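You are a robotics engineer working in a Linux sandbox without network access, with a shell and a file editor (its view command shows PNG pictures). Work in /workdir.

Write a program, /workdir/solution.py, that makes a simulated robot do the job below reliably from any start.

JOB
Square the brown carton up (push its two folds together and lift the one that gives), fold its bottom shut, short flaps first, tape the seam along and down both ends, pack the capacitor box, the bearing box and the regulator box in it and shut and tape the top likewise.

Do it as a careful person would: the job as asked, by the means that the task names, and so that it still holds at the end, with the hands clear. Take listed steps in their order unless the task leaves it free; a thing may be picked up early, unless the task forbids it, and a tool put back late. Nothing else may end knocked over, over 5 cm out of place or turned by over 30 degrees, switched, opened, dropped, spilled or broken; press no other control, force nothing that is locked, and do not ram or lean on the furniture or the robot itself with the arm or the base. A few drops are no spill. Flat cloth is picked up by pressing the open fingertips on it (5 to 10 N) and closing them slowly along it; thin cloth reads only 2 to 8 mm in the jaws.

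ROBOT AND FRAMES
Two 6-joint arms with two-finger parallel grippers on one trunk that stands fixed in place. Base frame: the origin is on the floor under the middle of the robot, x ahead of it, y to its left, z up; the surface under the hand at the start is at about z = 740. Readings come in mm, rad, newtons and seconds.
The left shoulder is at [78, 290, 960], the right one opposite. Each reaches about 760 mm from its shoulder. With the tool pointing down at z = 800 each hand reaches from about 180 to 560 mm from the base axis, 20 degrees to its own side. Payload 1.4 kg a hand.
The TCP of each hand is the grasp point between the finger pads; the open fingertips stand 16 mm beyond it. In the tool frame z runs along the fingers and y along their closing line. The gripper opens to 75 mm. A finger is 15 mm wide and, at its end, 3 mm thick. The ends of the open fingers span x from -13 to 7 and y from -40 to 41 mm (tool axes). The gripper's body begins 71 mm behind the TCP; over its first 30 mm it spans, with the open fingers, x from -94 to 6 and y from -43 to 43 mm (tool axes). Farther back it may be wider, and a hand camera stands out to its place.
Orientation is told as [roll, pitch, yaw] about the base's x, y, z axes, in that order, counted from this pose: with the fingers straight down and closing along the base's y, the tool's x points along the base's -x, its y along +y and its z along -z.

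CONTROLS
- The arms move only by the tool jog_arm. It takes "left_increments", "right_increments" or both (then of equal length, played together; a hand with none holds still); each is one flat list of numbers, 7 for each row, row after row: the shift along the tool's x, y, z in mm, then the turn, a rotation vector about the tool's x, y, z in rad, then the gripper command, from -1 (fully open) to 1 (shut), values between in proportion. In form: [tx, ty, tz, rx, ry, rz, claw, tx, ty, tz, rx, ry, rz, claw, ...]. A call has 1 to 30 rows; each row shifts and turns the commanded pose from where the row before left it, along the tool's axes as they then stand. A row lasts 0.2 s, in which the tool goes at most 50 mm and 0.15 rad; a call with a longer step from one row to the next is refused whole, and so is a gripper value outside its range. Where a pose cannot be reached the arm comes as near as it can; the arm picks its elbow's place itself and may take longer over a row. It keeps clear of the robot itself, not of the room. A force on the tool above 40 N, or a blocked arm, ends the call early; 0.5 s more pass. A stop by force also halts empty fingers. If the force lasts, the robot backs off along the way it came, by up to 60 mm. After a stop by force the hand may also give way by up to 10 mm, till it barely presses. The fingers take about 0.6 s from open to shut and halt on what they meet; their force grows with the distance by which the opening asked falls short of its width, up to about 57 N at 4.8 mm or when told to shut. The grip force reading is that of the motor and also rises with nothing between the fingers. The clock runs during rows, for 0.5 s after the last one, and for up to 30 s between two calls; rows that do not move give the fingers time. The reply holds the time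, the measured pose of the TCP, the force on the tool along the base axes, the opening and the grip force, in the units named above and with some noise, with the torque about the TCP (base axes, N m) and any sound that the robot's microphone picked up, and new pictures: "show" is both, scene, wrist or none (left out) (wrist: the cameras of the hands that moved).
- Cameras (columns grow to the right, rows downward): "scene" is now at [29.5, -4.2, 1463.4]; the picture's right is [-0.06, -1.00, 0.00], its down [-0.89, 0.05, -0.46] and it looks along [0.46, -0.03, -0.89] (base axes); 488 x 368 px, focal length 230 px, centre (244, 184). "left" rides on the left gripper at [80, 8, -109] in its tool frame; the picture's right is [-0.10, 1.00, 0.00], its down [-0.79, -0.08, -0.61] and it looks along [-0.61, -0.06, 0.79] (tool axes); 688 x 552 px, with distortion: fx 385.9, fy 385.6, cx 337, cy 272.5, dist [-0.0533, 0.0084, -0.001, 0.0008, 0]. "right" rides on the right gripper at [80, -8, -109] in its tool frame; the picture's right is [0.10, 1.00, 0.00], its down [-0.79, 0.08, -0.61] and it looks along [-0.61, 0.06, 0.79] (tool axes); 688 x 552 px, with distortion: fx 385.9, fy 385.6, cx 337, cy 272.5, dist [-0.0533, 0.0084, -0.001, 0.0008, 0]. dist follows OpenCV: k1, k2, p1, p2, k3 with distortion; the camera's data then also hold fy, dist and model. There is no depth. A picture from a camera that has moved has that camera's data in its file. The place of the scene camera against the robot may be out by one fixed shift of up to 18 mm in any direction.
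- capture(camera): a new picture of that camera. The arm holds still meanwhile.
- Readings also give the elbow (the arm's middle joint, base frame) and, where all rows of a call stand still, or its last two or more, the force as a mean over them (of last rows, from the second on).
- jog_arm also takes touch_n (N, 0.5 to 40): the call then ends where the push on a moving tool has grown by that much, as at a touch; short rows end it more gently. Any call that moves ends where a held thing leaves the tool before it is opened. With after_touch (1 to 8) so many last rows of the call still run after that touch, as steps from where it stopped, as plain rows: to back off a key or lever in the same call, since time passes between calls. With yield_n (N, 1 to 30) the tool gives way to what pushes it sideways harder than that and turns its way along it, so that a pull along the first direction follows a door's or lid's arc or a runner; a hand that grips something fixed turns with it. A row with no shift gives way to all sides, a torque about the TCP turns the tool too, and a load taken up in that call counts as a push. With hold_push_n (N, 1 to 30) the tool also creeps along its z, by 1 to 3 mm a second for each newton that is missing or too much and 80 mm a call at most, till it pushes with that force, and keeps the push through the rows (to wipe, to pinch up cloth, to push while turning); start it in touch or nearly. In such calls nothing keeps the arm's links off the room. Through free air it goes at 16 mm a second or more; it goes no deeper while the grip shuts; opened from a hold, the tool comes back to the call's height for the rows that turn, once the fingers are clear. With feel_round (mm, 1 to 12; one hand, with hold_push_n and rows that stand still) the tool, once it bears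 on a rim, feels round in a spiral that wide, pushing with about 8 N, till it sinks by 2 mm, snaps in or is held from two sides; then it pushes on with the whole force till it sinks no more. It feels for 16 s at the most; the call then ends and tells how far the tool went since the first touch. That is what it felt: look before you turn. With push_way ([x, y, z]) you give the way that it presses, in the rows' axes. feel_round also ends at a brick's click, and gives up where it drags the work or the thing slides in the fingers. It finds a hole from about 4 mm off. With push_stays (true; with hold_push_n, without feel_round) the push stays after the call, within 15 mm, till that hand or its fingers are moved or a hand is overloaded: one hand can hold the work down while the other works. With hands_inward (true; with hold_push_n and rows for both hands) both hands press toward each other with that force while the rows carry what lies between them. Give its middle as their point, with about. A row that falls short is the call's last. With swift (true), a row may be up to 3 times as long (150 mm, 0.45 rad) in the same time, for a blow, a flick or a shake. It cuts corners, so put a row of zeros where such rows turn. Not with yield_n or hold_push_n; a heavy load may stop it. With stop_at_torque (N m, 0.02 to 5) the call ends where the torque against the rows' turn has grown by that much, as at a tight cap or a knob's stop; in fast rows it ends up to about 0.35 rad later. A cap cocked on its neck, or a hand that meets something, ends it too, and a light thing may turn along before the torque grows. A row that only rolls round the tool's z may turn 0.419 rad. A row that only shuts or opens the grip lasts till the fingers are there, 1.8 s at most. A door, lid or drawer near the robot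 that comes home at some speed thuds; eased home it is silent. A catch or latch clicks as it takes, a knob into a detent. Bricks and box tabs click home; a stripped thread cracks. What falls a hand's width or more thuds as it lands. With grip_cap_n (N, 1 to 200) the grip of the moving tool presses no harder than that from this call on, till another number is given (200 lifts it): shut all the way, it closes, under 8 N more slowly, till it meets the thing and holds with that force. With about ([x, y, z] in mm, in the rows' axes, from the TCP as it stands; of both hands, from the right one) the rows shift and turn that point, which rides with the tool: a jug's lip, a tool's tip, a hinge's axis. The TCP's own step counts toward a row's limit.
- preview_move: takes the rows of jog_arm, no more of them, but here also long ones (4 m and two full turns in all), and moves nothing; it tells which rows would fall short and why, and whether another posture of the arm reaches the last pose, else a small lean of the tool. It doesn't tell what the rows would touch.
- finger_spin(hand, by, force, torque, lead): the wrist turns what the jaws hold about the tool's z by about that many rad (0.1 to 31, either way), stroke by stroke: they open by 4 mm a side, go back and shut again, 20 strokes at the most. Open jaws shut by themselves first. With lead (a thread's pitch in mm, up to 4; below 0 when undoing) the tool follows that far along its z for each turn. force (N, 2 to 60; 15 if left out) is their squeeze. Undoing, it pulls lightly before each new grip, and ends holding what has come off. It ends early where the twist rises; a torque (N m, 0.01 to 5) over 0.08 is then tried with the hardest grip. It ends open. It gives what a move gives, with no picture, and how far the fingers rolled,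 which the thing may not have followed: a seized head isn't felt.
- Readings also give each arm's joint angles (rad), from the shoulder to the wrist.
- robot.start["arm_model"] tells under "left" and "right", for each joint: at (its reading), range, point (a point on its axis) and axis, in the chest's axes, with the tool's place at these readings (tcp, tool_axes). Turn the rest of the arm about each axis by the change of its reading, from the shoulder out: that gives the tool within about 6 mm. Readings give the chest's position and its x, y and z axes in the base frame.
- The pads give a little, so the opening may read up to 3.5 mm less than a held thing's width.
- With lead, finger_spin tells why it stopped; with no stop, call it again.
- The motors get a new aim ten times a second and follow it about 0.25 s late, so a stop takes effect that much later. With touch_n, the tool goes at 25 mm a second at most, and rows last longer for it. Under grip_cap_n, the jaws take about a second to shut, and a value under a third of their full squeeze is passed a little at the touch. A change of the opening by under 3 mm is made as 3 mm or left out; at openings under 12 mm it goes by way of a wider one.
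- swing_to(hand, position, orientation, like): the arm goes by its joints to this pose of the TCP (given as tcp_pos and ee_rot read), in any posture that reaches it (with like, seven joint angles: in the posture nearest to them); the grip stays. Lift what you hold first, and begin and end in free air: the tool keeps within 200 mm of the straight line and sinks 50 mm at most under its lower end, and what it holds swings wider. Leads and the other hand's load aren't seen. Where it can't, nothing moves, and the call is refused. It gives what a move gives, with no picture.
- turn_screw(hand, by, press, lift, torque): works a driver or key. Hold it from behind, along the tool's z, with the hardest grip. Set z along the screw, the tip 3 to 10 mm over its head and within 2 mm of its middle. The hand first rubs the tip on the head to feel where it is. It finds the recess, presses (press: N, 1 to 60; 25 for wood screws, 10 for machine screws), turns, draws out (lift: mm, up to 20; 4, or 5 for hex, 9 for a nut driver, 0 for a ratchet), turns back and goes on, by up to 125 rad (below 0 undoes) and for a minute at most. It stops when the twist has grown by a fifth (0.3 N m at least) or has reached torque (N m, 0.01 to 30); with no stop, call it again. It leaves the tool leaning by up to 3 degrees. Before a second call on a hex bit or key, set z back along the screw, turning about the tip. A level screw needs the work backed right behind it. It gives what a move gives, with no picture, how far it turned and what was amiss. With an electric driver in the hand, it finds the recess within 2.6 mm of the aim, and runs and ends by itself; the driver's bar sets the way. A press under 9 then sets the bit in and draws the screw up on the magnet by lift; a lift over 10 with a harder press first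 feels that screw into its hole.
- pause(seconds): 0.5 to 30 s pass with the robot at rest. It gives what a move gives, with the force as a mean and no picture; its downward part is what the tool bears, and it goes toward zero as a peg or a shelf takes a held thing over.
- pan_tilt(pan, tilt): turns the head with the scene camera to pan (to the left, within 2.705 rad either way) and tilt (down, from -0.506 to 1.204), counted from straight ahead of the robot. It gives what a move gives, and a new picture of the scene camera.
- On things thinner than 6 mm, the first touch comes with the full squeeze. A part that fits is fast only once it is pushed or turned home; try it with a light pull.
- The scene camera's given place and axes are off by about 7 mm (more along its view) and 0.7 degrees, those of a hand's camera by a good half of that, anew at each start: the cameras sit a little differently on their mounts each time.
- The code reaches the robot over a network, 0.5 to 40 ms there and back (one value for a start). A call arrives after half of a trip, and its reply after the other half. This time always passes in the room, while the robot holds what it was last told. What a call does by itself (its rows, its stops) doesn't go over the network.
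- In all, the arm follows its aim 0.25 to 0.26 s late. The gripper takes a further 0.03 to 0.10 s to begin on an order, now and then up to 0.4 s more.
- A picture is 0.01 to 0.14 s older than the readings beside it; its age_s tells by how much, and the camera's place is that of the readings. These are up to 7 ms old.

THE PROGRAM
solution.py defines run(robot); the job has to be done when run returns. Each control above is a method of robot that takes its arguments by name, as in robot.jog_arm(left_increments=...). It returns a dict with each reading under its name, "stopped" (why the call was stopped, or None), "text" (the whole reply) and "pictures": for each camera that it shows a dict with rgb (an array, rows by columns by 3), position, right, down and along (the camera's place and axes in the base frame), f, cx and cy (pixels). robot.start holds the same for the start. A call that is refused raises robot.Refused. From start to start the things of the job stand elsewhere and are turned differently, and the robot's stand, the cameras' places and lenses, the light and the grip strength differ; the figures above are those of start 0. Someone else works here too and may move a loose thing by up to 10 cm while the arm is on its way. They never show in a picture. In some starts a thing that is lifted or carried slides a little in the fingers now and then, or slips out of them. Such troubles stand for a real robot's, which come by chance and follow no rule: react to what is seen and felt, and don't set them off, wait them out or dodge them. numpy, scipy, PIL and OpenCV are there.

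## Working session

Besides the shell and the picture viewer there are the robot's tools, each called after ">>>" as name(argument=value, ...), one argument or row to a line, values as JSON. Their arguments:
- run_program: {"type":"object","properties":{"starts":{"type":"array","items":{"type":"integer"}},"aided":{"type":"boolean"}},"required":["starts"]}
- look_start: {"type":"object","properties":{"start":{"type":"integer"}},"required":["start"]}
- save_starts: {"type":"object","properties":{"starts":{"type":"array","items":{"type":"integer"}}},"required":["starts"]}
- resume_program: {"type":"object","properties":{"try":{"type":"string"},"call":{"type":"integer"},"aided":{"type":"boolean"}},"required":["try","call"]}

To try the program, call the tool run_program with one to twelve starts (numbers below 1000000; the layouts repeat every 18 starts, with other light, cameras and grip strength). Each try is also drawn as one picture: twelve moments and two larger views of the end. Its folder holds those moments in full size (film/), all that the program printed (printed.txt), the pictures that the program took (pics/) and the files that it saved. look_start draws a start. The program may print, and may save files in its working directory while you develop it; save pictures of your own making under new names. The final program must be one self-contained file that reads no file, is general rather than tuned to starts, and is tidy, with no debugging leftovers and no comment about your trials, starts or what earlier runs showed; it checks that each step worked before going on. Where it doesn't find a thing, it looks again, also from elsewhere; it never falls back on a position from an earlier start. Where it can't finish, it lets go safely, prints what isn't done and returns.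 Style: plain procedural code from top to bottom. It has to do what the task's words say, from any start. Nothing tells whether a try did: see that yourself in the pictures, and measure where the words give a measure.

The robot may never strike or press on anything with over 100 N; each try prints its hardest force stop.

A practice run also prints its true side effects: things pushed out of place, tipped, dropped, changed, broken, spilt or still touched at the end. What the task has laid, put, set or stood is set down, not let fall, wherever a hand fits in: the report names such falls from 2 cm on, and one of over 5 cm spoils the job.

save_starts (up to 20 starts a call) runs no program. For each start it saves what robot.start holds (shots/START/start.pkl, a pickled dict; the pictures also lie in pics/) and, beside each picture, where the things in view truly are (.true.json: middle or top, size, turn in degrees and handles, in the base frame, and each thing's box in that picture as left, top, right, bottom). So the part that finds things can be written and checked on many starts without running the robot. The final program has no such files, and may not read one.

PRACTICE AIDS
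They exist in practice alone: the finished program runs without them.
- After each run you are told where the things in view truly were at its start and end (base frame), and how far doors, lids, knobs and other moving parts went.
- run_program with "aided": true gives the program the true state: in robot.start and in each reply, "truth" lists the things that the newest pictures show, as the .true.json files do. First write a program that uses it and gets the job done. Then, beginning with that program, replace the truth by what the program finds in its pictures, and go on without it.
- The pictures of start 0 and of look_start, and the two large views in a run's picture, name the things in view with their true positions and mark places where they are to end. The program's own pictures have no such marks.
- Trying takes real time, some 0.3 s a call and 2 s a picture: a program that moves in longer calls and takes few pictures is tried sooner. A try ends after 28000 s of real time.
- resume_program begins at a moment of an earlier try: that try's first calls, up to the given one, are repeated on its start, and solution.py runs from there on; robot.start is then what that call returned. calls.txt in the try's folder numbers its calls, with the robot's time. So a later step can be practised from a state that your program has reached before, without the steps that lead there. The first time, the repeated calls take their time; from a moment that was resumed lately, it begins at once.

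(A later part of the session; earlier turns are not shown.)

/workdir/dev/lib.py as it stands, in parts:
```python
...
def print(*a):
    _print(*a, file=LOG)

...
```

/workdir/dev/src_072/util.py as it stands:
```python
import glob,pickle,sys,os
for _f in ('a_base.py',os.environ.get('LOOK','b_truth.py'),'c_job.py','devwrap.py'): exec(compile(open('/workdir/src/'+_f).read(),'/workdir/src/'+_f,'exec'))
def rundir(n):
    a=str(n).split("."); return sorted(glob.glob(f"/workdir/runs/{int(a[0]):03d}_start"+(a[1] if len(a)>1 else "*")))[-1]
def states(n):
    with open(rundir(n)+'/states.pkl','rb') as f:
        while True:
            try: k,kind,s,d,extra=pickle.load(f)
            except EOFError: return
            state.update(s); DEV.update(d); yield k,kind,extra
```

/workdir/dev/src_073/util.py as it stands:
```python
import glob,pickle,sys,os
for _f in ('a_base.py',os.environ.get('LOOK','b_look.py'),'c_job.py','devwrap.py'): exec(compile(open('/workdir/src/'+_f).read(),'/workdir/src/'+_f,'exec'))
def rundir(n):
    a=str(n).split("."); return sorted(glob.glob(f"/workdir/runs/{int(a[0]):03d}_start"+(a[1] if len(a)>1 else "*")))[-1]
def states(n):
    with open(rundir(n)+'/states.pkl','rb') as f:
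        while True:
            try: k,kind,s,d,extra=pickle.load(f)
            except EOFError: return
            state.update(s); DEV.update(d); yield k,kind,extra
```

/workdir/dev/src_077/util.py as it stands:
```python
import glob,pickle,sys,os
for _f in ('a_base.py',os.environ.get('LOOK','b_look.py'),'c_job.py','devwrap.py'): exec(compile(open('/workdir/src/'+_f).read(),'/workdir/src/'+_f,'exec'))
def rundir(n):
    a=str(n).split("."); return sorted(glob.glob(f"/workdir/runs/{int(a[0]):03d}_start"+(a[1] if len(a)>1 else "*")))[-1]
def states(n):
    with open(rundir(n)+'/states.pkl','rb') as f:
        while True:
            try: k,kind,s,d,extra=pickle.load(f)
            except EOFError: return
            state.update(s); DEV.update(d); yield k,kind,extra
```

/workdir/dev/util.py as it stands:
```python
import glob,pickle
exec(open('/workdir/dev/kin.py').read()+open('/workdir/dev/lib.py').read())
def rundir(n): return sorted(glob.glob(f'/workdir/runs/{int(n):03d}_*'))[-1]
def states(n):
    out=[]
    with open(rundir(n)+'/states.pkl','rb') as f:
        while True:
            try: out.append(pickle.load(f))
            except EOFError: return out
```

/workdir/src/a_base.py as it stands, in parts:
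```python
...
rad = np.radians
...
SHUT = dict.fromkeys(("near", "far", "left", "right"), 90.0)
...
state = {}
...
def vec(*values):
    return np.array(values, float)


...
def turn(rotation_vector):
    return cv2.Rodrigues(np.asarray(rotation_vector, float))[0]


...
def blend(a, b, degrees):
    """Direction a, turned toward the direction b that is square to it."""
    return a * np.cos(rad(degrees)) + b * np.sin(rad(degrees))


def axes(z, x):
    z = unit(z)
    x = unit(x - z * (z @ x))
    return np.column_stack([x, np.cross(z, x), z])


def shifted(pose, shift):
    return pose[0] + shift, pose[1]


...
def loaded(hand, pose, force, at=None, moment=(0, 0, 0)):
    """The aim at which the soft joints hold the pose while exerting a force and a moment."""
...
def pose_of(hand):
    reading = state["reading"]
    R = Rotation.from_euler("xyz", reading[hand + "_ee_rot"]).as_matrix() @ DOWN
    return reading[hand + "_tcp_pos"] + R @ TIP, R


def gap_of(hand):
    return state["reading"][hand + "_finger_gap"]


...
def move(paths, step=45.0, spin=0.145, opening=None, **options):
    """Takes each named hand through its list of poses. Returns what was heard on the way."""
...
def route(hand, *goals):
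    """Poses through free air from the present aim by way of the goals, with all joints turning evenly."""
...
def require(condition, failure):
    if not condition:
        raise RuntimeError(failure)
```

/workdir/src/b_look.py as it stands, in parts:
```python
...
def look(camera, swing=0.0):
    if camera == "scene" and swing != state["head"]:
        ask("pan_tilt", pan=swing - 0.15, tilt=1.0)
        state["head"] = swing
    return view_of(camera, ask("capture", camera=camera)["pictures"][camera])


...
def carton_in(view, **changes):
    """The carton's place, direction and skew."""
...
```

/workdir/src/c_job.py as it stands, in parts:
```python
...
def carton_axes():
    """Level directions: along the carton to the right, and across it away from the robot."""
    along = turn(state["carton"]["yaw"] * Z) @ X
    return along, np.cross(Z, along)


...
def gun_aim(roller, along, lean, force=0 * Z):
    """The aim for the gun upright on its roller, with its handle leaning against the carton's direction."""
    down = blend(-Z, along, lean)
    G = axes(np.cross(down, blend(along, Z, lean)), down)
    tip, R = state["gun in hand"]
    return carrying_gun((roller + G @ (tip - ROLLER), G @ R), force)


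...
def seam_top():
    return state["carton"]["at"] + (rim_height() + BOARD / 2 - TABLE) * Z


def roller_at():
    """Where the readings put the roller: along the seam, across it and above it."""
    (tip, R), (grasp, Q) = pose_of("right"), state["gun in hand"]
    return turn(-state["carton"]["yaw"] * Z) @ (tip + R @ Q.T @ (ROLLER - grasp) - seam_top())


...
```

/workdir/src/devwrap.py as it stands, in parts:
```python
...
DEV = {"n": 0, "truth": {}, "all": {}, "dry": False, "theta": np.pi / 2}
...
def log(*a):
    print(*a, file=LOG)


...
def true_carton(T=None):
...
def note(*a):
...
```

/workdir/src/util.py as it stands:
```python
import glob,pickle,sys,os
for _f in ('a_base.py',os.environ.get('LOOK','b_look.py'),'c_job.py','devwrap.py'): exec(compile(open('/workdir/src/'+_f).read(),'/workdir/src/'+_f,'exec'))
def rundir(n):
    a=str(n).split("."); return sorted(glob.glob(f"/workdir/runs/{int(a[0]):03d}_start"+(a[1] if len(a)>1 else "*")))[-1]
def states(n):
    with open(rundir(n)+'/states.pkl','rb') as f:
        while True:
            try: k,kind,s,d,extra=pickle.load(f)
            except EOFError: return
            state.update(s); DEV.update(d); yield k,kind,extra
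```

```bash
cd /workdir/src; cat > /tmp/a3.py <<'E'
exec(open('/workdir/src/util.py').read())
a,b=map(int,sys.argv[2].split('-'))
prev=None
for k,kind,extra in states(sys.argv[1]):
    if a<=k<=b and kind=='jog_arm':
        c,C,th=true_carton()
        B = np.array([C[:, 0], np.cross(Z, C[:, 0]), Z])
        r=state['reading']; T=DEV['truth']
        fl=" ".join(sorted("".join(w[0] for w in k.split()[1::-1]) + f"={t['now']:.0f}" for k, t in T.items() if "flap" in k and abs(t['now']) > 1.5 and ('front' in k or 'back' in k)))
        p,R=pose_of('left')
        print(k,c.round(),'tilt %.0f'%np.degrees(C[2,2]),'tip',p.round(),'rel',(B@(p-c)).round(),'FL',(B@r['left_ft_force']).round(), 'gap',gap_of('left'),'roll %.0f'%np.degrees(R[2,1]),fl)
E
python3 /tmp/a3.py 86.51 238-246; echo; python3 /tmp/a3.py 86.51 270-277; echo; python3 /tmp/a3.py 86.51 579-587; echo; python3 /tmp/a3.py 86.51 612-620; echo; python3 /tmp/a3.py 86.51 630-637; sed -n '/^def offset_in/,/^def survey/p' b_look.py
```

```text
238 [ 405. -260.  866.] tilt 0 tip [ 320.  394. 1002.] rel [-588.  296.  136.] FL [ 1.  1. -0.] gap 0.0 roll 0 bb=46 bf=41 tf=2
239 [ 405. -259.  866.] tilt 0 tip [ 385. -226.  996.] rel [-39.   3. 129.] FL [-8.  0. -4.] gap 75.0 roll -0 bb=46 bf=41 tf=2
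242 [ 405. -260.  867.] tilt 0 tip [ 383. -226.  999.] rel [-40.   1. 133.] FL [-7.  0. -2.] gap 75.0 roll -7 bb=46 bf=41 tf=2
243 [ 397. -265.  870.] tilt 3 tip [ 386. -223.  965.] rel [-41.  15.  94.] FL [6. 0. 4.] gap 74.9 roll -7 bb=46 bf=68 tf=3
244 [ 395. -263.  866.] tilt 0 tip [ 386. -220.  952.] rel [-41.  17.  86.] FL [5. 0. 4.] gap 65.8 roll -7 bb=46 bf=75 tf=3
245 [ 384. -268.  867.] tilt 0 tip [ 385. -211.  934.] rel [-45.  35.  68.] FL [3. 1. 8.] gap 58.2 roll -5 bb=48 bf=46
246 [ 380. -270.  866.] tilt -0 tip [ 384. -210.  928.] rel [-46.  39.  62.] FL [-1. -0. 16.] gap 49.8 roll -5 bb=38 bf=46

270 [ 379. -254.  866.] tilt -0 tip [ 364. -217.  995.] rel [-40.   1. 129.] FL [-7. -0. -2.] gap 74.9 roll 0 bb=38 bf=39
273 [ 379. -254.  866.] tilt -0 tip [ 359. -220. 1003.] rel [-39.  -5. 137.] FL [-5. -2. -2.] gap 74.9 roll -6 bb=38 bf=39
274 [ 379. -254.  866.] tilt -0 tip [ 359. -219.  966.] rel [-40.  -4. 100.] FL [8. 2. 5.] gap 75.0 roll -6 bb=52 bf=53
275 [ 379. -254.  866.] tilt -0 tip [ 360. -218.  956.] rel [-41.  -3.  90.] FL [ 5. -0.  6.] gap 66.2 roll -6 bb=62 bf=64
276 [ 379. -254.  866.] tilt 0 tip [ 358. -218.  948.] rel [-42.  -5.  82.] FL [-1. -0.  8.] gap 58.1 roll -6 bb=73 bf=71 tb=2
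277 [ 380. -254.  866.] tilt -0 tip [ 357. -217.  931.] rel [-43.  -5.  65.] FL [ 1. -0. 14.] gap 49.6 roll -6 bb=90 bf=87

579 [ 407. -259.  795.] tilt -2 tip [317. 393. 995.] rel [-604.  262.  200.] FL [ 1. -0. -0.] gap 0.0 roll -0 bf=88 tb=43 tf=48
580 [ 407. -259.  795.] tilt -2 tip [ 387. -219.  920.] rel [-44.   3. 125.] FL [-8. -0. -1.] gap 74.8 roll -0 bf=88 tb=43 tf=48
583 [ 407. -259.  795.] tilt -2 tip [ 385. -221.  931.] rel [-44.   1. 136.] FL [-2. -1.  0.] gap 74.8 roll -8 tb=43 tf=48
584 [ 406. -259.  795.] tilt -2 tip [ 390. -213.  897.] rel [-48.  11. 102.] FL [-4.  1.  2.] gap 74.7 roll -8 tb=60 tf=48
585 [ 405. -259.  795.] tilt -2 tip [ 389. -212.  885.] rel [-48.  12.  89.] FL [3. 1. 4.] gap 65.5 roll -8 tb=70 tf=48
586 [ 397. -265.  795.] tilt 2 tip [ 386. -204.  865.] rel [-54.  30.  70.] FL [-4.  2.  7.] gap 58.0 roll -7 tb=47 tf=52
587 [ 397. -265.  795.] tilt 2 tip [ 387. -205.  865.] rel [-53.  30.  70.] FL [-3.  0. 20.] gap 51.4 roll -7 tb=47 tf=49

613 [ 393. -267.  795.] tilt -2 tip [ 366. -233.  919.] rel [-44.  -0. 124.] FL [-8.  1. -2.] gap 75.0 roll -0 tb=38 tf=45
616 [ 393. -267.  795.] tilt -2 tip [ 364. -235.  923.] rel [-44.  -3. 128.] FL [ 4. -1. -0.] gap 75.0 roll -8 tb=38 tf=45
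617 [ 390. -269.  795.] tilt -2 tip [ 364. -221.  885.] rel [-53.  10.  90.] FL [-7.  0. -2.] gap 75.0 roll -7 tb=47 tf=45
618 [ 391. -268.  795.] tilt -1 tip [ 365. -220.  879.] rel [-53.  12.  84.] FL [4. 0. 4.] gap 66.1 roll -7 tb=47 tf=51
619 [ 391. -268.  795.] tilt 2 tip [ 373. -211.  865.] rel [-55.  24.  70.] FL [0. 1. 6.] gap 58.2 roll -5 tb=47 tf=57
620 [ 390. -270.  795.] tilt 2 tip [ 372. -211.  862.] rel [-55.  26.  67.] FL [-3.  1. 18.] gap 51.6 roll -4 tb=47 tf=57

630 [ 387. -272.  795.] tilt -2 tip [ 359. -240.  921.] rel [-42.   1. 126.] FL [-9.  2. -2.] gap 75.0 roll -0 tb=47 tf=47
633 [ 387. -272.  795.] tilt -2 tip [ 357. -243.  920.] rel [-42.  -3. 125.] FL [ 4. -1.  1.] gap 75.0 roll -6 tb=47 tf=47
634 [ 387. -272.  795.] tilt -2 tip [ 355. -242.  892.] rel [-44.  -4.  97.] FL [ 3. -1.  2.] gap 75.0 roll -7 tb=58 tf=51
635 [ 387. -272.  795.] tilt -2 tip [ 355. -241.  886.] rel [-45.  -2.  91.] FL [ 2. -1.  6.] gap 66.2 roll -7 tb=65 tf=59
636 [ 389. -271.  795.] tilt 0 tip [ 357. -239.  876.] rel [-45.  -2.  81.] FL [ 2. -1.  8.] gap 58.0 roll -6 tb=75 tf=70
637 [ 390. -270.  795.] tilt 2 tip [ 358. -235.  857.] rel [-47.  -0.  62.] FL [-7.  1. 14.] gap 49.5 roll -6 tb=90 tf=90
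def offset_in(view, hand, thing, shape, limit):
    """The shift and the turn about the fingertips by which the camera of a hand sees a thing off its expected place."""
    shift, twist, share = displacement(view, shape, pose_of(hand)[0])
    note("offset", thing, hand, shift.round(), np.degrees(turn_between(np.eye(3), twist)).round(), share)
    require(share > (0.2 if hand in state["holding"] else 0.4) and np.linalg.norm(shift) < limit, f"the {thing} was moved")
    return shift, twist


def carton_offset(hand):
    return offset_in(look(hand), hand, "carton", known_carton(), 35)


def locate_boxes():
    view = look("scene")
    state["boxes"] = {name: box_in(view, name) or search(name, partial(box_in, name=name))
                      for name in BOXES if name not in state["packed"]}


def locate_gun():
    state["gun"] = search("tape gun", gun_in, "right")


def gun_offset():
    view = look("right")
    return offset_in(view, "right", "tape gun", gun_shape(view, *state["gun"]), 28)[0]


def survey():
```

```bash
cd /workdir/src; cat > /tmp/p.py <<'E'
exec(open('/workdir/src/util.py').read())
import re
for d in sorted(glob.glob('/workdir/runs/%03d_*'%int(sys.argv[1]))):
    s=d.split('start')[1]
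    L={int(l.split()[0]):l for l in open(d+'/log.txt') if ' pressed ' in l}
    at={}
    for k,kind,extra in states(sys.argv[1]+'.'+s):
        if 'carton' in state: at[k]=(state['carton']['at'].copy(),carton_axes()[1])
    for k,l in L.items():
        print(s,l.split('|')[0].strip(),re.findall(r'[bt][bf]=\d+',l)[-2:], 'slid %.0f'%((at[k+3][0]-at[k][0])@at[k][1]))
E
python3 /tmp/p.py 86
```

```text
Traceback (most recent call last):
  File "/tmp/p.py", line 8, in <module>
    if 'carton' in state: at[k]=(state['carton']['at'].copy(),carton_axes()[1])
                                 ~~~~~~~~~~~~~~~^^^^^^
KeyError: 'at'
```

```bash
cd /workdir/src; sed -i "s/if 'carton' in state:/if 'at' in state['carton']:/" /tmp/p.py; python3 /tmp/p.py 86
```

```text
48 185 pressed [ 0.3 -1.4 -0.2] ['bb=88', 'bf=90'] slid 4
48 230 pressed [-2.8  0.1 -7.5] ['bb=82', 'bf=90'] slid 2
48 278 pressed [-0.8 -2.3 -7.3] ['bb=83', 'bf=90'] slid 2
51 246 pressed [-11.9   9.7  -3. ] ['bb=38', 'bf=46'] slid -24
51 277 pressed [-3.  -2.  -0.6] ['bb=90', 'bf=87'] slid 4
51 587 pressed [-13.2   9.4   4.8] ['tb=47', 'tf=49'] slid -10
51 620 pressed [-14.9  20.4  -0.9] ['tb=47', 'tf=57'] slid 0
51 637 pressed [-5.6  6.1  0.2] ['tb=90', 'tf=90'] slid 5
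54 220 pressed [ 1.8 -0.5  0.5] ['bb=90', 'bf=89'] slid 2
54 266 pressed [-5.7 -2.1  3.3] ['bb=90', 'bf=88'] slid 2
55 207 pressed [ 2.  -2.2  0.8] ['bb=88', 'bf=90'] slid 0
55 252 pressed [ 5.8 -0.2  1.3] ['bb=87', 'bf=90'] slid 1
55 298 pressed [ 4.4 -0.6  1.9] ['bb=86', 'bf=90'] slid -0
57 181 pressed [ 5.8 -0.2  5.5] ['bb=90', 'bf=88'] slid 2
57 226 pressed [ 7.2 -1.2  4.8] ['bb=90', 'bf=87'] slid 3
57 273 pressed [ 5.1 -2.1  4.9] ['bb=90', 'bf=87'] slid 2
59 202 pressed [-3.2 -1.8  0.7] ['bb=90', 'bf=90'] slid 1
59 247 pressed [-5.5 -2.8 -0.3] ['bb=90', 'bf=90'] slid 1
59 509 pressed [-8.2 -5.2 -0.4] ['tb=90', 'tf=90'] slid 0
60 205 pressed [ 0.4 -3.6 -4.7] ['bb=89', 'bf=90'] slid 2
60 254 pressed [-7.3 -4.7  0.2] ['bb=90', 'bf=90'] slid 3
60 525 pressed [-7.6 -8.6  0.5] ['tb=88', 'tf=90'] slid 2
61 222 pressed [ 3.4 -1.5  2.2] ['bf=90', 'tb=2'] slid 1
61 267 pressed [-4.1 -5.1  2.6] ['bb=90', 'bf=89'] slid 1
61 556 pressed [-7.4 -3.2  1.8] ['tb=89', 'tf=90'] slid 1
```

```bash
cd /workdir/src; cp -r /workdir/src /workdir/dev/src_086; ./sub c_job.py <<'E'
    """Runs the roller through stations: place along the seam, height over it, lean, and the push both ways.
...
        error = free * (goal - roller_at())
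===>
    """Runs the roller through stations: place along the seam, height over it, lean, and the push both ways.

    The roller is steered back onto the last station in those directions in which it does not bear on the carton.
    """
    along, (place, height, _, push, press) = carton_axes()[0], stations[-1]
    goal, free = vec(place, 0, height), vec(0, 0.5, not press) if push or press else np.ones(3)
    frame, heard = turn(state["carton"]["yaw"] * Z), ""
    for way in (stations, stations[-1:], stations[-1:]):
        heard += move({"right": [gun_aim(seam_top() + frame @ (state["steering"] + (place, 0, height)), along, lean,
                                         push * along - press * Z) for place, height, lean, push, press in way]}, step=10)
        error = free * (goal - roller_at())
=====
    state["hold"] = spot, R

    # The jaws close
===>

    # The jaws close
=====
((66, 0, 75), (40, 3, 75), (33, 5.5, 66), (22, 8, 58), (0, 13, 50))
===>
((66, 0, 75), (44, 1, 75), (38, 2.5, 62), (30, 4, 52), (18, 7, 45), (0, HOLD_DOWN, 42))
=====
    require(abs(vec(across, Z) @ (pose_of("left")[0] - spot)).max() < 13, "the long flaps did not shut")
===>
    spot -= carton["at"]
    carton.update(carton_in(look("scene"), flaps=SHUT) or {})
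    require(abs(vec(across, Z) @ (pose_of("left")[0] - carton["at"] - spot)).max() < 15, "the long flaps did not shut")
=====
    """Measures in one picture where the carton is and how the gun sits in the fingers."""
===>
    """Measures how the gun sits in the fingers."""
=====
    state["carton"].update(carton_in(view, flaps=SHUT) or {})
    note("sighted", share)
===>
    note("sighted", share)
=====
def hold_far_edge():
...
    state["hold"] = hold
===>
def hold_down(place, offset):
    """Sets the shut left fingers on the carton, at a place along the seam and an offset beyond it."""
    along, across = carton_axes()
    hold = (seam_top() + place * along + offset * across,
            axes(blend(blend(along, -across, 47), -Z, 25), -Z) @ turn(rad(-70) * Z))
    now = pose_of("left")
    move({"left": [now, shifted(now, 30 * Z - 20 * along)]})
    move({"left": route("left", shifted(hold, 25 * Z))}, opening=0)
    move({"left": [hold, loaded("left", hold, -HOLD_DOWN * Z)]}, step=15)
=====
    for depth, push in ((29, 3)
===>
    hold_down(-40, 12)
    for depth, push in ((29, 3)
=====
    hold_far_edge()
===>
    hold_down(-65, 55)
E
./sub a_base.py <<'E'
BOX_GRIP = 10
===>
BOX_GRIP, HOLD_DOWN = 10, 18
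E
grep -n 'def carton_in' -A32 b_look.py; ./mk | tail -40
```

```text
283:def carton_in(view, **changes):
284-    """The carton's place, direction and skew."""
285-    carton, kinds = dict(state["carton"], **changes), []
286-    for skew in {carton["skew"], max(carton["skew"], rad(70))}:
287-        middle = np.vstack([corners for _, corners in carton_shape(carton, (0, 0, 0, skew))]).mean(0)
288-        guesses = [(*(place - turn(yaw * Z) @ middle)[:2], yaw, skew) for place in patches(view, "card", middle[2], 12000)
289-                   for yaw in carton["yaw"] + rad(np.arange(-45, 46, 15))]
290-        if "at" in carton:
291-            guesses.append((*carton["at"][:2], carton["yaw"], skew))
292-        kinds.append((None, partial(carton_shape, carton), guesses))
293-    _, numbers, share = best_fit(view, kinds, (12, 12, 0.08, 0.1), (0, 0, 0, 0.001))
294-    return dict(at=vec(*numbers[:2], TABLE), yaw=numbers[2], skew=numbers[3]) if share > 0.3 else None
295-
296-
297-def gun_in(view):
298-    """Place and axes of the gun, on whichever side it rests. The tape on the carton does not count."""
299-    for _, corners in known_carton():
300-        cv2.fillConvexPoly(evidence(view, "tape"), cv2.convexHull(project(view, corners).astype(np.int32)), -0.1)
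301-    kinds = []
302-    for lie in GUN_LIES:
303-        handle = resting_gun(lie, (0, 0, 0))[0] + lie @ GUN_HANDLE
304-        guesses = [(*(place - turn(yaw * Z) @ handle)[:2], yaw) for place in patches(view, "red", handle[2], 900)
305-                   for yaw in rad(np.arange(-180, 180, 10))]
306-        kinds.append((lie, partial(resting_gun_shape, view, lie), guesses))
307-    lie, numbers, share = best_fit(view, kinds, (8, 8, 0.1))
308-    return resting_gun(lie, numbers) if share > 0.14 else None
309-
310-
311-def look_at_carton():
312-    state["carton"].update(search("carton", carton_in))
313-
314-
315-def confirm_carton():
clear the work place/lyi {'leaf': (7, 4, 'left')}
square the carton up/lyi {'table': (-13, 30, 'left')}
stand the carton bottom up/lyi {'pole': (-2, 33, 'right')}
fold the near long flap of the bottom/inv {'pole': (35, 109, 'left')}
tape the bottom/inv {'reach': (1, 177, 'right[-0.   0.4  2.9 -1.5  1.2 -0.8]'), 'pole': (-18, 163, 'right'), 'table': (-24, 168, 'right'), 'leaf': (15, 180, 'gun'), 'arms': (16, 171, '(46, 101)')}
lay the tape gun down after the bottom/inv {'guncarton': (31, 194, 'right')}
stand the carton upright/lyi {'pole': (15, 210, 'right')}
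fold the near long flap of the top/upr {'pole': (34, 333, 'left')}
tape the top/upr {'reach': (1, 394, 'right[ 0.3  0.9  2.8 -1.5  1.6 -0.9]'), 'pole': (-18, 374, 'right'), 'table': (-107, 390, 'right'), 'leaf': (-28, 405, 'gun'), 'arms': (26, 381, '(33, 47)')}
slide the carton back after the top/upr {'leaf': (24, 424, 'right')}
dry end 432 calls 725 s 
```

>>> run_program(
  starts=[48,51,54,55,57,62],
  aided=true,
)

```text
start 48: the program ran to its end; ended at 811 s after 533 calls; force stops 0; side effects: none; picture: runs/087_start48/film.png
truly, at the start (base frame, mm): brown carton middle [437.0, -228.0, 742.0], turned -83.0 degrees; capacitor box middle [405.0, -35.0, 758.0], turned -55.0 degrees; brown carton inside top [393.0, -233.0, 818.0], turned -83.0 degrees; bearing box middle [550.0, -30.0, 754.0], turned -40.0 degrees; regulator box middle [605.0, 69.0, 762.0], turned -153.0 degrees; brown carton left bottom flap middle [349.0, -203.0, 748.0], turned to 0.0 degrees (shut 90.0, open 0.0); brown carton front bottom flap middle [349.0, -239.0, 742.0], turned to 0.0 degrees (shut 90.0, open 0.0); brown carton left wall middle [433.0, -193.0, 748.0], turned to 2.0 degrees (shut 90.0, open 0.0); brown carton back bottom flap middle [367.0, -387.0, 751.0], turned to 0.0 degrees (shut 90.0, open 0.0); brown carton back wall middle [455.0, -377.0, 751.0], turned to 178.0 degrees (shut 90.0, open 0.0); brown carton left top flap middle [517.0, -183.0, 748.0], turned to 0.0 degrees (shut 90.0, open 0.0); brown carton front top flap middle [525.0, -217.0, 742.0], turned to 0.0 degrees (shut 90.0, open 0.0); brown carton back top flap middle [543.0, -366.0, 751.0], turned to 0.0 degrees (shut 90.0, open 0.0)
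truly, at the end (base frame, mm): capacitor box middle [565.0, 147.0, 765.0], turned -21.0 degrees; regulator box middle [555.0, 95.0, 770.0], turned -22.0 degrees; red tape gun middle [382.0, -546.0, 769.0], turned 27.0 degrees; brown carton left top flap middle [425.0, 144.0, 839.0], turned to 90.9 degrees (shut 90.0, open 0.0); brown carton left wall middle [387.0, 152.0, 792.0], turned to 87.4 degrees (shut 90.0, open 0.0); brown carton front top flap middle [502.0, 162.0, 843.0], turned to 90.0 degrees (shut 90.0, open 0.0); brown carton back top flap middle [489.0, 86.0, 843.0], turned to 90.4 degrees (shut 90.0, open 0.0); brown carton right top flap middle [567.0, 103.0, 836.0], turned to 94.4 degrees (shut 90.0, open 0.0); brown carton back wall middle [479.0, 49.0, 792.0], turned to 92.6 degrees (shut 90.0, open 0.0)
truly, parts that move: brown carton left bottom flap turns from 90 (shut) to 0 (open) degrees: 0 at the start, 0 to 172 on the way, 89.7 at the end; brown carton front bottom flap turns from 90 (shut) to 0 (open) degrees: 0 at the start, -9.5 to 90.3 on the way, 90.1 at the end; brown carton left wall turns from 90 (shut) to 0 (open) degrees: 2 at the start, 2 to 134.8 on the way, 87.4 at the end; brown carton back bottom flap turns from 90 (shut) to 0 (open) degrees: 0 at the start, -5.9 to 90.3 on the way, 90 at the end; brown carton back wall turns from 90 (shut) to 0 (open) degrees: 178 at the start, 45.2 to 178 on the way, 92.6 at the end; brown carton left top flap turns from 90 (shut) to 0 (open) degrees: 0 at the start, 0 to 172 on the way, 90.9 at the end; brown carton front top flap turns from 90 (shut) to 0 (open) degrees: 0 at the start, -6.1 to 90 on the way, 90 at the end; brown carton back top flap turns from 90 (shut) to 0 (open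) degrees: 0 at the start, -8.8 to 90.5 on the way, 90.4 at the end

start 51: the program ran to its end; ended at 844 s after 582 calls; force stops 0; side effects: none; picture: runs/087_start51/film.png
truly, at the start (base frame, mm): brown carton middle [350.0, 5.0, 742.0], turned -85.0 degrees; capacitor box middle [532.0, 264.0, 758.0], turned 0.0 degrees; brown carton inside top [306.0, 2.0, 818.0], turned -85.0 degrees; bearing box middle [614.0, 100.0, 754.0], turned 90.0 degrees; regulator box middle [438.0, 223.0, 762.0], turned 109.0 degrees; brown carton back wall middle [362.0, -144.0, 751.0], turned to 178.0 degrees (shut 90.0, open 0.0); brown carton back bottom flap middle [274.0, -151.0, 751.0], turned to 0.0 degrees (shut 90.0, open 0.0); brown carton front bottom flap middle [262.0, -2.0, 742.0], turned to 0.0 degrees (shut 90.0, open 0.0); brown carton back top flap middle [451.0, -137.0, 751.0], turned to 0.0 degrees (shut 90.0, open 0.0); brown carton left wall middle [348.0, 40.0, 748.0], turned to 2.0 degrees (shut 90.0, open 0.0); brown carton left bottom flap middle [263.0, 33.0, 748.0], turned to 0.0 degrees (shut 90.0, open 0.0); brown carton front top flap middle [439.0, 12.0, 742.0], turned to 0.0 degrees (shut 90.0, open 0.0); brown carton left top flap middle [432.0, 47.0, 748.0], turned to 0.0 degrees (shut 90.0, open 0.0)
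truly, at the end (base frame, mm): regulator box middle [310.0, 395.0, 766.0], turned -154.0 degrees; brown carton back top flap middle [326.0, 368.0, 843.0], turned to 89.8 degrees (shut 90.0, open 0.0); brown carton front top flap middle [288.0, 436.0, 843.0], turned to 90.4 degrees (shut 90.0, open 0.0); brown carton left top flap middle [239.0, 373.0, 836.0], turned to 94.0 degrees (shut 90.0, open 0.0); brown carton right top flap middle [375.0, 431.0, 837.0], turned to 93.3 degrees (shut 90.0, open 0.0); brown carton back wall middle [341.0, 333.0, 792.0], turned to 92.6 degrees (shut 90.0, open 0.0); brown carton left wall middle [205.0, 356.0, 792.0], turned to 87.4 degrees (shut 90.0, open 0.0); brown carton right wall middle [409.0, 447.0, 792.0], turned to 87.4 degrees (shut 90.0, open 0.0); brown carton right bottom flap middle [375.0, 431.0, 745.0], turned to 89.7 degrees (shut 90.0, open 0.0); red tape gun middle [385.0, -545.0, 769.0], turned 26.0 degrees
truly, parts that move: brown carton back wall turns from 90 (shut) to 0 (open) degrees: 178 at the start, 45 to 178 on the way, 92.6 at the end; brown carton back bottom flap turns from 90 (shut) to 0 (open) degrees: 0 at the start, -5.4 to 90.3 on the way, 90.1 at the end; brown carton front bottom flap turns from 90 (shut) to 0 (open) degrees: 0 at the start, -8.3 to 90.3 on the way, 90 at the end; brown carton back top flap turns from 90 (shut) to 0 (open) degrees: 0 at the start, -6.2 to 89.9 on the way, 89.8 at the end; brown carton left wall turns from 90 (shut) to 0 (open) degrees: 2 at the start, 2 to 135 on the way, 87.4 at the end; brown carton left bottom flap turns from 90 (shut) to 0 (open) degrees: 0 at the start, 0 to 172 on the way, 89.7 at the end; brown carton front top flap turns from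 90 (shut) to 0 (open) degrees: 0 at the start, -5.3 to 90.4 on the way, 90.4 at the end; brown carton left top flap turns from 90 (shut) to 0 (open) degrees: 0 at the start, 0 to 172 on the way, 94 at the end

start 54: the program ran to its end; ended at 812 s after 547 calls; force stops 0; side effects: none; picture: runs/087_start54/film.png
truly, at the start (base frame, mm): brown carton middle [332.0, -89.0, 742.0], turned -85.0 degrees; capacitor box middle [369.0, 84.0, 758.0], turned -72.0 degrees; brown carton inside top [288.0, -93.0, 818.0], turned -85.0 degrees; bearing box middle [536.0, 183.0, 754.0], turned 44.0 degrees; regulator box middle [416.0, 187.0, 762.0], turned 102.0 degrees; brown carton front bottom flap middle [244.0, -97.0, 742.0], turned to 0.0 degrees (shut 90.0, open 0.0); brown carton left wall middle [329.0, -54.0, 748.0], turned to 2.0 degrees (shut 90.0, open 0.0); brown carton left bottom flap middle [245.0, -62.0, 748.0], turned to 0.0 degrees (shut 90.0, open 0.0); brown carton back wall middle [346.0, -238.0, 751.0], turned to 178.0 degrees (shut 90.0, open 0.0); brown carton back bottom flap middle [257.0, -246.0, 751.0], turned to 0.0 degrees (shut 90.0, open 0.0); brown carton front top flap middle [421.0, -81.0, 742.0], turned to 0.0 degrees (shut 90.0, open 0.0); brown carton left top flap middle [414.0, -46.0, 748.0], turned to 0.0 degrees (shut 90.0, open 0.0); brown carton back top flap middle [434.0, -230.0, 751.0], turned to 0.0 degrees (shut 90.0, open 0.0); red tape gun middle [426.0, -434.0, 769.0], turned 14.0 degrees
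truly, at the end (base frame, mm): brown carton middle [531.0, 118.0, 792.0], turned -23.0 degrees; red tape gun middle [373.0, -556.0, 769.0], turned 28.0 degrees; brown carton left top flap middle [436.0, 77.0, 835.0], turned to 95.6 degrees (shut 90.0, open 0.0); brown carton left wall middle [400.0, 90.0, 792.0], turned to 87.4 degrees (shut 90.0, open 0.0); brown carton front top flap middle [515.0, 83.0, 843.0], turned to 90.4 degrees (shut 90.0, open 0.0)
truly, parts that move: brown carton front bottom flap turns from 90 (shut) to 0 (open) degrees: 0 at the start, -5.5 to 90.3 on the way, 90.1 at the end; brown carton left wall turns from 90 (shut) to 0 (open) degrees: 2 at the start, 2 to 135 on the way, 87.4 at the end; brown carton left bottom flap turns from 90 (shut) to 0 (open) degrees: 0 at the start, 0 to 172 on the way, 89.8 at the end; brown carton back wall turns from 90 (shut) to 0 (open) degrees: 178 at the start, 45 to 178 on the way, 92.6 at the end; brown carton back bottom flap turns from 90 (shut) to 0 (open) degrees: 0 at the start, -5 to 90.4 on the way, 90.1 at the end; brown carton front top flap turns from 90 (shut) to 0 (open) degrees: 0 at the start, -5.9 to 90.5 on the way, 90.4 at the end; brown carton left top flap turns from 90 (shut) to 0 (open) degrees: 0 at the start, 0 to 172 on the way, 95.6 at the end; brown carton back top flap turns from 90 (shut) to 0 (open) degrees: 0 at the start, -5.4 to 88.7 on the way, 88.6 at the end

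start 55: the program ran to its end; ended at 815 s after 535 calls; force stops 0; side effects: spares back top is still touched; pk gun is still touched; picture: runs/087_start55/film.png
truly, at the start (base frame, mm): brown carton middle [445.0, -152.0, 742.0], turned -88.0 degrees; capacitor box middle [353.0, 257.0, 758.0], turned 151.0 degrees; brown carton inside top [401.0, -153.0, 818.0], turned -88.0 degrees; bearing box middle [486.0, 185.0, 754.0], turned -122.0 degrees; regulator box middle [378.0, 42.0, 762.0], turned 155.0 degrees; brown carton back bottom flap middle [361.0, -304.0, 751.0], turned to 0.0 degrees (shut 90.0, open 0.0); brown carton front bottom flap middle [356.0, -155.0, 742.0], turned to 0.0 degrees (shut 90.0, open 0.0); brown carton left bottom flap middle [359.0, -119.0, 748.0], turned to 0.0 degrees (shut 90.0, open 0.0); brown carton back wall middle [450.0, -301.0, 751.0], turned to 178.0 degrees (shut 90.0, open 0.0); brown carton left wall middle [444.0, -116.0, 748.0], turned to 2.0 degrees (shut 90.0, open 0.0); brown carton back top flap middle [539.0, -298.0, 751.0], turned to 0.0 degrees (shut 90.0, open 0.0); brown carton front top flap middle [534.0, -149.0, 742.0], turned to 0.0 degrees (shut 90.0, open 0.0); brown carton left top flap middle [529.0, -114.0, 748.0], turned to 0.0 degrees (shut 90.0, open 0.0); red tape gun middle [467.0, -522.0, 769.0], turned 9.0 degrees
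truly, at the end (base frame, mm): brown carton middle [501.0, -210.0, 792.0], turned -62.0 degrees; regulator box middle [435.0, -247.0, 768.0], turned 119.0 degrees; brown carton left top flap middle [401.0, -182.0, 838.0], turned to 91.2 degrees (shut 90.0, open 0.0); brown carton back top flap middle [398.0, -271.0, 860.0], turned to 63.0 degrees (shut 90.0, open 0.0); red tape gun middle [463.0, -521.0, 905.0], turned 149.0 degrees; brown carton front top flap middle [476.0, -223.0, 869.0], turned to 46.8 degrees (shut 90.0, open 0.0); brown carton left wall middle [382.0, -149.0, 792.0], turned to 87.4 degrees (shut 90.0, open 0.0); brown carton back wall middle [368.0, -287.0, 792.0], turned to 92.6 degrees (shut 90.0, open 0.0); brown carton right top flap middle [467.0, -314.0, 835.0], turned to 95.6 degrees (shut 90.0, open 0.0); brown carton front bottom flap middle [467.0, -227.0, 742.0], turned to 90.0 degrees (shut 90.0, open 0.0); brown carton right bottom flap middle [467.0, -314.0, 745.0], turned to 89.7 degrees (shut 90.0, open 0.0); brown carton right wall middle [486.0, -347.0, 792.0], turned to 87.4 degrees (shut 90.0, open 0.0)
truly, parts that move: brown carton back bottom flap turns from 90 (shut) to 0 (open) degrees: 0 at the start, -6 to 90.5 on the way, 90.1 at the end; brown carton front bottom flap turns from 90 (shut) to 0 (open) degrees: 0 at the start, -8.7 to 90.4 on the way, 90 at the end; brown carton left bottom flap turns from 90 (shut) to 0 (open) degrees: 0 at the start, 0 to 166.6 on the way, 89.7 at the end; brown carton back wall turns from 90 (shut) to 0 (open) degrees: 178 at the start, 45 to 178 on the way, 92.6 at the end; brown carton left wall turns from 90 (shut) to 0 (open) degrees: 2 at the start, 2 to 135 on the way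, 87.4 at the end; brown carton back top flap turns from 90 (shut) to 0 (open) degrees: 0 at the start, -6.2 to 63 on the way, 63 at the end; brown carton front top flap turns from 90 (shut) to 0 (open) degrees: 0 at the start, -4.5 to 81.8 on the way, 46.8 at the end; brown carton left top flap turns from 90 (shut) to 0 (open) degrees: 0 at the start, 0 to 172 on the way, 91.2 at the end

start 57: the program ran to its end; ended at 820 s after 551 calls; force stops 0; side effects: none; picture: runs/087_start57/film.png
truly, at the start (base frame, mm): brown carton middle [525.0, -205.0, 742.0], turned -103.0 degrees; capacitor box middle [516.0, -5.0, 758.0], turned 11.0 degrees; brown carton inside top [482.0, -195.0, 818.0], turned -103.0 degrees; bearing box middle [303.0, -87.0, 754.0], turned 14.0 degrees; regulator box middle [454.0, 195.0, 762.0], turned -26.0 degrees; brown carton back bottom flap middle [405.0, -331.0, 751.0], turned to 0.0 degrees (shut 90.0, open 0.0); brown carton right bottom flap middle [400.0, -366.0, 744.0], turned to -0.0 degrees (shut 90.0, open 0.0); brown carton front bottom flap middle [439.0, -185.0, 742.0], turned to 0.0 degrees (shut 90.0, open 0.0); brown carton left bottom flap middle [451.0, -152.0, 748.0], turned to 0.0 degrees (shut 90.0, open 0.0); brown carton back wall middle [491.0, -351.0, 751.0], turned to 178.0 degrees (shut 90.0, open 0.0); brown carton left wall middle [533.0, -171.0, 748.0], turned to 2.0 degrees (shut 90.0, open 0.0); brown carton back top flap middle [578.0, -372.0, 751.0], turned to 0.0 degrees (shut 90.0, open 0.0); brown carton front top flap middle [612.0, -226.0, 742.0], turned to 0.0 degrees (shut 90.0, open 0.0); brown carton left top flap middle [616.0, -191.0, 748.0], turned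 to 0.0 degrees (shut 90.0, open 0.0); red tape gun middle [472.0, -609.0, 769.0], turned -7.0 degrees
truly, at the end (base frame, mm): brown carton middle [497.0, 163.0, 792.0], turned -19.0 degrees; capacitor box middle [548.0, 115.0, 765.0], turned -29.0 degrees; regulator box middle [521.0, 71.0, 770.0], turned -27.0 degrees; red tape gun middle [381.0, -543.0, 769.0], turned 31.0 degrees; brown carton left top flap middle [405.0, 115.0, 836.0], turned to 94.2 degrees (shut 90.0, open 0.0); brown carton left wall middle [369.0, 126.0, 792.0], turned to 87.4 degrees (shut 90.0, open 0.0); brown carton front top flap middle [484.0, 127.0, 843.0], turned to 90.4 degrees (shut 90.0, open 0.0); brown carton back top flap middle [464.0, 52.0, 843.0], turned to 90.3 degrees (shut 90.0, open 0.0); brown carton front bottom flap middle [484.0, 127.0, 742.0], turned to 90.0 degrees (shut 90.0, open 0.0); brown carton right top flap middle [543.0, 63.0, 838.0], turned to 91.0 degrees (shut 90.0, open 0.0)
truly, parts that move: brown carton back bottom flap turns from 90 (shut) to 0 (open) degrees: 0 at the start, -5.5 to 90.4 on the way, 90 at the end; brown carton right bottom flap turns from 90 (shut) to 0 (open) degrees: -0 at the start, -0 to 156.4 on the way, 89.7 at the end; brown carton front bottom flap turns from 90 (shut) to 0 (open) degrees: 0 at the start, -6 to 90.4 on the way, 90 at the end; brown carton left bottom flap turns from 90 (shut) to 0 (open) degrees: 0 at the start, 0 to 172 on the way, 93.8 at the end; brown carton back wall turns from 90 (shut) to 0 (open) degrees: 178 at the start, 45 to 178 on the way, 92.6 at the end; brown carton left wall turns from 90 (shut) to 0 (open) degrees: 2 at the start, 2 to 135 on the way, 87.4 at the end; brown carton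 back top flap turns from 90 (shut) to 0 (open) degrees: 0 at the start, -5.1 to 90.4 on the way, 90.3 at the end; brown carton front top flap turns from 90 (shut) to 0 (open) degrees: 0 at the start, -5.5 to 90.4 on the way, 90.4 at the end

start 62: the program ran to its end; ended at 302 s after 208 calls; force stops 0; side effects: none; picture: runs/087_start62/film.png
truly, at the start (base frame, mm): brown carton middle [539.0, -193.0, 742.0], turned -103.0 degrees; capacitor box middle [351.0, -29.0, 758.0], turned 142.0 degrees; brown carton inside top [496.0, -183.0, 818.0], turned -103.0 degrees; bearing box middle [372.0, 69.0, 754.0], turned 58.0 degrees; regulator box middle [543.0, 102.0, 762.0], turned -100.0 degrees; brown carton front bottom flap middle [453.0, -173.0, 742.0], turned to 0.0 degrees (shut 90.0, open 0.0); brown carton left bottom flap middle [464.0, -140.0, 748.0], turned to 0.0 degrees (shut 90.0, open 0.0); brown carton back bottom flap middle [418.0, -319.0, 751.0], turned to 0.0 degrees (shut 90.0, open 0.0); brown carton right bottom flap middle [414.0, -354.0, 744.0], turned to -0.0 degrees (shut 90.0, open 0.0); brown carton left wall middle [547.0, -159.0, 748.0], turned to 2.0 degrees (shut 90.0, open 0.0); brown carton back wall middle [505.0, -339.0, 751.0], turned to 178.0 degrees (shut 90.0, open 0.0); brown carton left top flap middle [630.0, -179.0, 748.0], turned to 0.0 degrees (shut 90.0, open 0.0); brown carton front top flap middle [626.0, -214.0, 742.0], turned to 0.0 degrees (shut 90.0, open 0.0); brown carton back top flap middle [591.0, -360.0, 751.0], turned to 0.0 degrees (shut 90.0, open 0.0)
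truly, at the end (base frame, mm): brown carton middle [295.0, -21.0, 866.0], turned -91.0 degrees; capacitor box middle [506.0, 295.0, 758.0], turned 179.0 degrees; brown carton inside top [371.0, -22.0, 911.0], turned -91.0 degrees; bearing box middle [429.0, 286.0, 754.0], turned 179.0 degrees; regulator box middle [324.0, 277.0, 762.0], turned -2.0 degrees; red tape gun middle [530.0, -649.0, 769.0], turned 77.0 degrees; brown carton left wall middle [373.0, 86.0, 866.0], turned to 87.4 degrees (shut 90.0, open 0.0); brown carton left bottom flap middle [371.0, 48.0, 913.0], turned to 90.0 degrees (shut 90.0, open 0.0); brown carton left top flap middle [373.0, 85.0, 782.0], turned to 1.2 degrees (shut 90.0, open 0.0); brown carton front bottom flap middle [294.0, -21.0, 955.0], turned to -1.4 degrees (shut 90.0, open 0.0)
truly, parts that move: brown carton front bottom flap turns from 90 (shut) to 0 (open) degrees: 0 at the start, -9.9 to 2.3 on the way, -1.4 at the end; brown carton left bottom flap turns from 90 (shut) to 0 (open) degrees: 0 at the start, 0 to 170.6 on the way, 90 at the end; brown carton back bottom flap turns from 90 (shut) to 0 (open) degrees: 0 at the start, -2.7 to 9.4 on the way, -1.4 at the end; brown carton right bottom flap turns from 90 (shut) to 0 (open) degrees: -0 at the start, -0.6 to 172 on the way, 96.3 at the end; brown carton left wall turns from 90 (shut) to 0 (open) degrees: 2 at the start, 2 to 135 on the way, 87.4 at the end; brown carton back wall turns from 90 (shut) to 0 (open) degrees: 178 at the start, 45 to 178 on the way, 92.6 at the end; brown carton left top flap turns from 90 (shut) to 0 (open) degrees: 0 at the start, 0 to 2.6 on the way, 1.2 at the end; brown carton front top flap turns from 90 (shut) to 0 (open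) degrees: 0 at the start, -0.5 to 3.2 on the way, 0.1 at the end
```

```bash
cd /workdir/src; ../s 087; python3 /tmp/st.py 87; python3 /tmp/p.py 87
```

```text
#### 087_start48
 v capacitor box 38 f386 [-8 14 3] (75, 36, 36)
 241 tape [31 32 32 32 33 31 31 31 30 29 40 33 25] [407 -276]
 263 tape [0 -2 -2 -0 -1 -1 0 -0 -1 -0 2 -0 0] [447 -83]
 ## 503 ['heard: thud']
 505 tape [32 30 29 30 30 30 30 30 31 30 31 22 20] [495 124]
 513 !! the right hand cannot reach [649 90 897] | w=87 tb=90 tf=90 tl=91 tr=94 [495 124 792] yaw -15
 523 !! the right hand cannot reach [650 90 897] | w=87 tb=90 tf=90 tl=91 tr=94 [495 124 792] yaw -15
 533 !! the right hand cannot reach [650 90 897] | w=87 tb=90 tf=90 tl=91 tr=94 [495 124 792] yaw -15
leaned_into_reach:144 < poker:804 < station:916 < lead_carton:920 < slide_carton:930 < attempt:1535 RuntimeError('the right hand cannot reach [650 90 897]')
 533 failed | w=87 tb=90 tf=90 tl=91 tr=94 [495 124 792] yaw -15
#### 087_start51
 22 !! what was held slipped out of the fingers | w=2 [356 -69 746] yaw -85
 285 tape [30 32 32 29 30 32 31 31 31 32 52 30 24] [412 -246]
 307 tape [-0 -2 -4 -2 -1 -4 -1 -2 -1 -1 3 1 -5] [446 -67]
 ## 368 ['the left forearm leant on something, up to 5 N']
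 ## 499 ['heard: snap, rip']
 ## 550 ['heard: thud']
 552 tape [28 28 29 31 32 30 31 30 29 32 31 0 2] [307 402]
 552 !! the tape does not run from end to end | w=87 tb=90 tf=90 tl=94 tr=93 [307 402 792] yaw 24
 569 !! the right hand cannot reach [445 470 897] | w=87 tb=90 tf=90 tl=94 tr=93 [307 402 792] yaw 24
 582 !! the right hand cannot reach [445 470 897] | w=87 tb=90 tf=90 tl=94 tr=93 [307 402 792] yaw 24
leaned_into_reach:144 < poker:804 < station:916 < lead_carton:920 < slide_carton:930 < tape_seam:1408 < attempt:1535 RuntimeError('the right hand cannot reach [445 470 897]')
 582 failed | w=87 tb=90 tf=90 tl=94 tr=93 [307 402 792] yaw 24
#### 087_start54
 237 tape [32 32 32 32 32 32 32 32 31 31 49 30 28] [404 -260]
 259 tape [1 -1 -1 -2 -1 -2 -0 -1 -1 -0 18 -5 -6] [436 -75]
 ## 454 ['heard: snap, rip']
 ## 480 ['heard: snap, rip']
 ## 491 ['heard: snap, rip']
 ## 515 ['heard: thud']
 517 tape [26 0 8 29 30 30 30 30 31 31 34 1 0] [503 46]
 517 !! the tape does not run from end to end | w=87 tb=89 tf=90 tl=96 [503 46 793] yaw -23
 534 !! the right hand cannot reach [656 -16 897] | w=87 tf=90 tl=96 [503 46 792] yaw -23
 547 !! the right hand cannot reach [656 -16 897] | w=87 tf=90 tl=96 [503 46 792] yaw -23
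leaned_into_reach:144 < poker:804 < station:916 < lead_carton:920 < slide_carton:930 < tape_seam:1408 < attempt:1535 RuntimeError('the right hand cannot reach [656 -16 897]')
 547 failed | w=87 tf=90 tl=96 [503 46 792] yaw -23
#### 087_start55
 258 tape [33 32 32 32 33 33 34 32 34 31 35 29 28] [418 -258]
 280 tape [1 -2 -1 -2 -1 -2 -0 -2 -1 2 3 4 4] [457 -82]
 470 !! the long flaps did not shut | w=87 tb=30 tf=47 tl=91 tr=96 [420 -256 792] yaw -60
 514 !! the long flaps did not shut | w=87 tb=42 tf=47 tl=91 tr=96 [428 -252 792] yaw -60
 535 !! the long flaps did not shut | w=87 tb=63 tf=47 tl=91 tr=96 [434 -248 792] yaw -62
require:319 < press_flaps:1270 < tape_seam:1410 < attempt:1535 RuntimeError('the long flaps did not shut')
 535 failed | w=87 tb=63 tf=47 tl=91 tr=96 [434 -248 792] yaw -62
#### 087_start57
 257 tape [33 31 31 34 32 32 30 30 30 28 40 30 27] [408 -262]
 279 tape [4 -0 -1 -2 -1 -2 0 -2 -3 0 -2 6 2] [442 -78]
 ## 473 ['heard: snap, rip']
 ## 513 ['heard: snap, rip, snap']
 ## 521 ['heard: thud']
 523 tape [30 30 32 30 28 32 32 32 31 33 31 19 16] [474 89]
 531 !! the right hand cannot reach [628 39 897] | w=87 tb=90 tf=90 tl=94 tr=91 [474 89 792] yaw -19
 541 !! the right hand cannot reach [628 39 897] | w=87 tb=90 tf=90 tl=94 tr=91 [474 89 792] yaw -19
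 551 !! the right hand cannot reach [628 40 897] | w=87 tb=90 tf=90 tl=94 tr=91 [474 89 792] yaw -19
leaned_into_reach:144 < poker:804 < station:916 < lead_carton:920 < slide_carton:930 < attempt:1535 RuntimeError('the right hand cannot reach [628 40 897]')
 551 failed | w=87 tb=90 tf=90 tl=94 tr=91 [474 89 792] yaw -19
#### 087_start62
 19 !! the regulator box was missed | w=2 [522 -267 746] yaw -103
 180 !! the tape gun's handle was missed | w=87 bl=90 [371 -26 866] yaw -91
 194 !! the tape gun's handle was missed | w=87 bl=90 [371 -26 866] yaw -91
 208 !! the tape gun's handle was missed | w=87 bl=90 [371 -26 866] yaw -91
require:319 < take_hold:297 < lead_gun:1082 < shift_gun:1102 < bring_gun:1141 < take_gun:1193 < attempt:1535 RuntimeError("the tape gun's handle was missed")
 208 failed | w=87 bl=90 [371 -26 866] yaw -91
087 48 192 corner    -    lat far  -0/ -2 35:   2/  2 -52:   7/  5 -68:   7/ 13 -102:  -6/ -2 wall [2, 3, 7, 7, 8] snap []
087 48 452 corner    -    lat far   2/  1 35:   0/ -0 -52:   4/  1 -68:   2/  4 -102:  46/ 53 wall [33, 34, 38, 45, 48, 49, 53, 50, 45] snap []
087 51 237 corner    -    lat far  -0/ -9 35:   4/ -6 -52:   8/ -8 -68:   8/ -8 -102:   4/-12 wall [-12, -10, -2, 2, 1] snap []
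087 51 495 corner    -    lat far   4/ -1 35:   5/ -6 -52:   8/ -5 -68:   8/ -6 -102:   8/ -7 wall [17, 16, 20, 40, 50, 44, 40, 36] snap [499]
087 54 191 corner    -    lat far  10/  0 35:   9/  4 -52:   9/  7 -68:  17/ 11 -102:   1/ -4 wall [-6, -6, 1, 5, 6] snap []
087 54 448 corner    -    lat far   9/ -0 35:  12/  9 -52:  17/ 17 -68:  19/ 18 -102: -15/-18 wall [-20, -15, -9, -4, -3] snap [454, 480, 491, 509, 510, 511]
087 55 203 corner    -    lat far -11/  2 35: -13/ -4 -52: -10/ -7 -68:  -4/  4 -102:  -4/  4 wall [4, 5, 9, 9, 10] snap []
087 57 211 corner    -    lat far   2/  0 35:   1/  1 -52:   2/  3 -68:   4/  5 -102:  -4/ -3 wall [-3, 0, 6, 6] snap []
087 57 468 corner    -    lat far   2/  1 35:  -0/  1 -52:   2/  2 -68:   2/  3 -102:  -5/ -6 wall [-11, -9, -5, 7, 7, 7] snap [473]
48 188 pressed [ 1.3 -1.2 -4. ] ['bb=89', 'bf=90'] slid 3
48 448 pressed [ 0.2 -2.9  1.5] ['tb=90', 'tf=90'] slid 0
51 233 pressed [-6.6 -0.9 -7.9] ['bb=90', 'bf=90'] slid 2
51 491 pressed [-7.6 -1.9 -3.4] ['tb=89', 'tf=90'] slid 5
54 187 pressed [ 0.7 -1.2  0.6] ['bb=90', 'bf=90'] slid 2
54 444 pressed [-6.8 -4.2 -0.4] ['tb=88', 'tf=90'] slid 2
55 199 pressed [ 3.7  0.5 -0.8] ['bb=89', 'bf=90'] slid -1
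55 469 pressed [-17.2 -19.1  -5.9] ['tb=30', 'tf=47'] slid 0
55 513 pressed [ -5.4 -19.5   6.8] ['tb=42', 'tf=47'] slid 0Traceback (most recent call last):
  File "/tmp/p.py", line 10, in <module>
    print(s,l.split('|')[0].strip(),re.findall(r'[bt][bf]=\d+',l)[-2:], 'slid %.0f'%((at[k+3][0]-at[k][0])@at[k][1]))
                                                                                      ~~^^^^^
KeyError: 537
```

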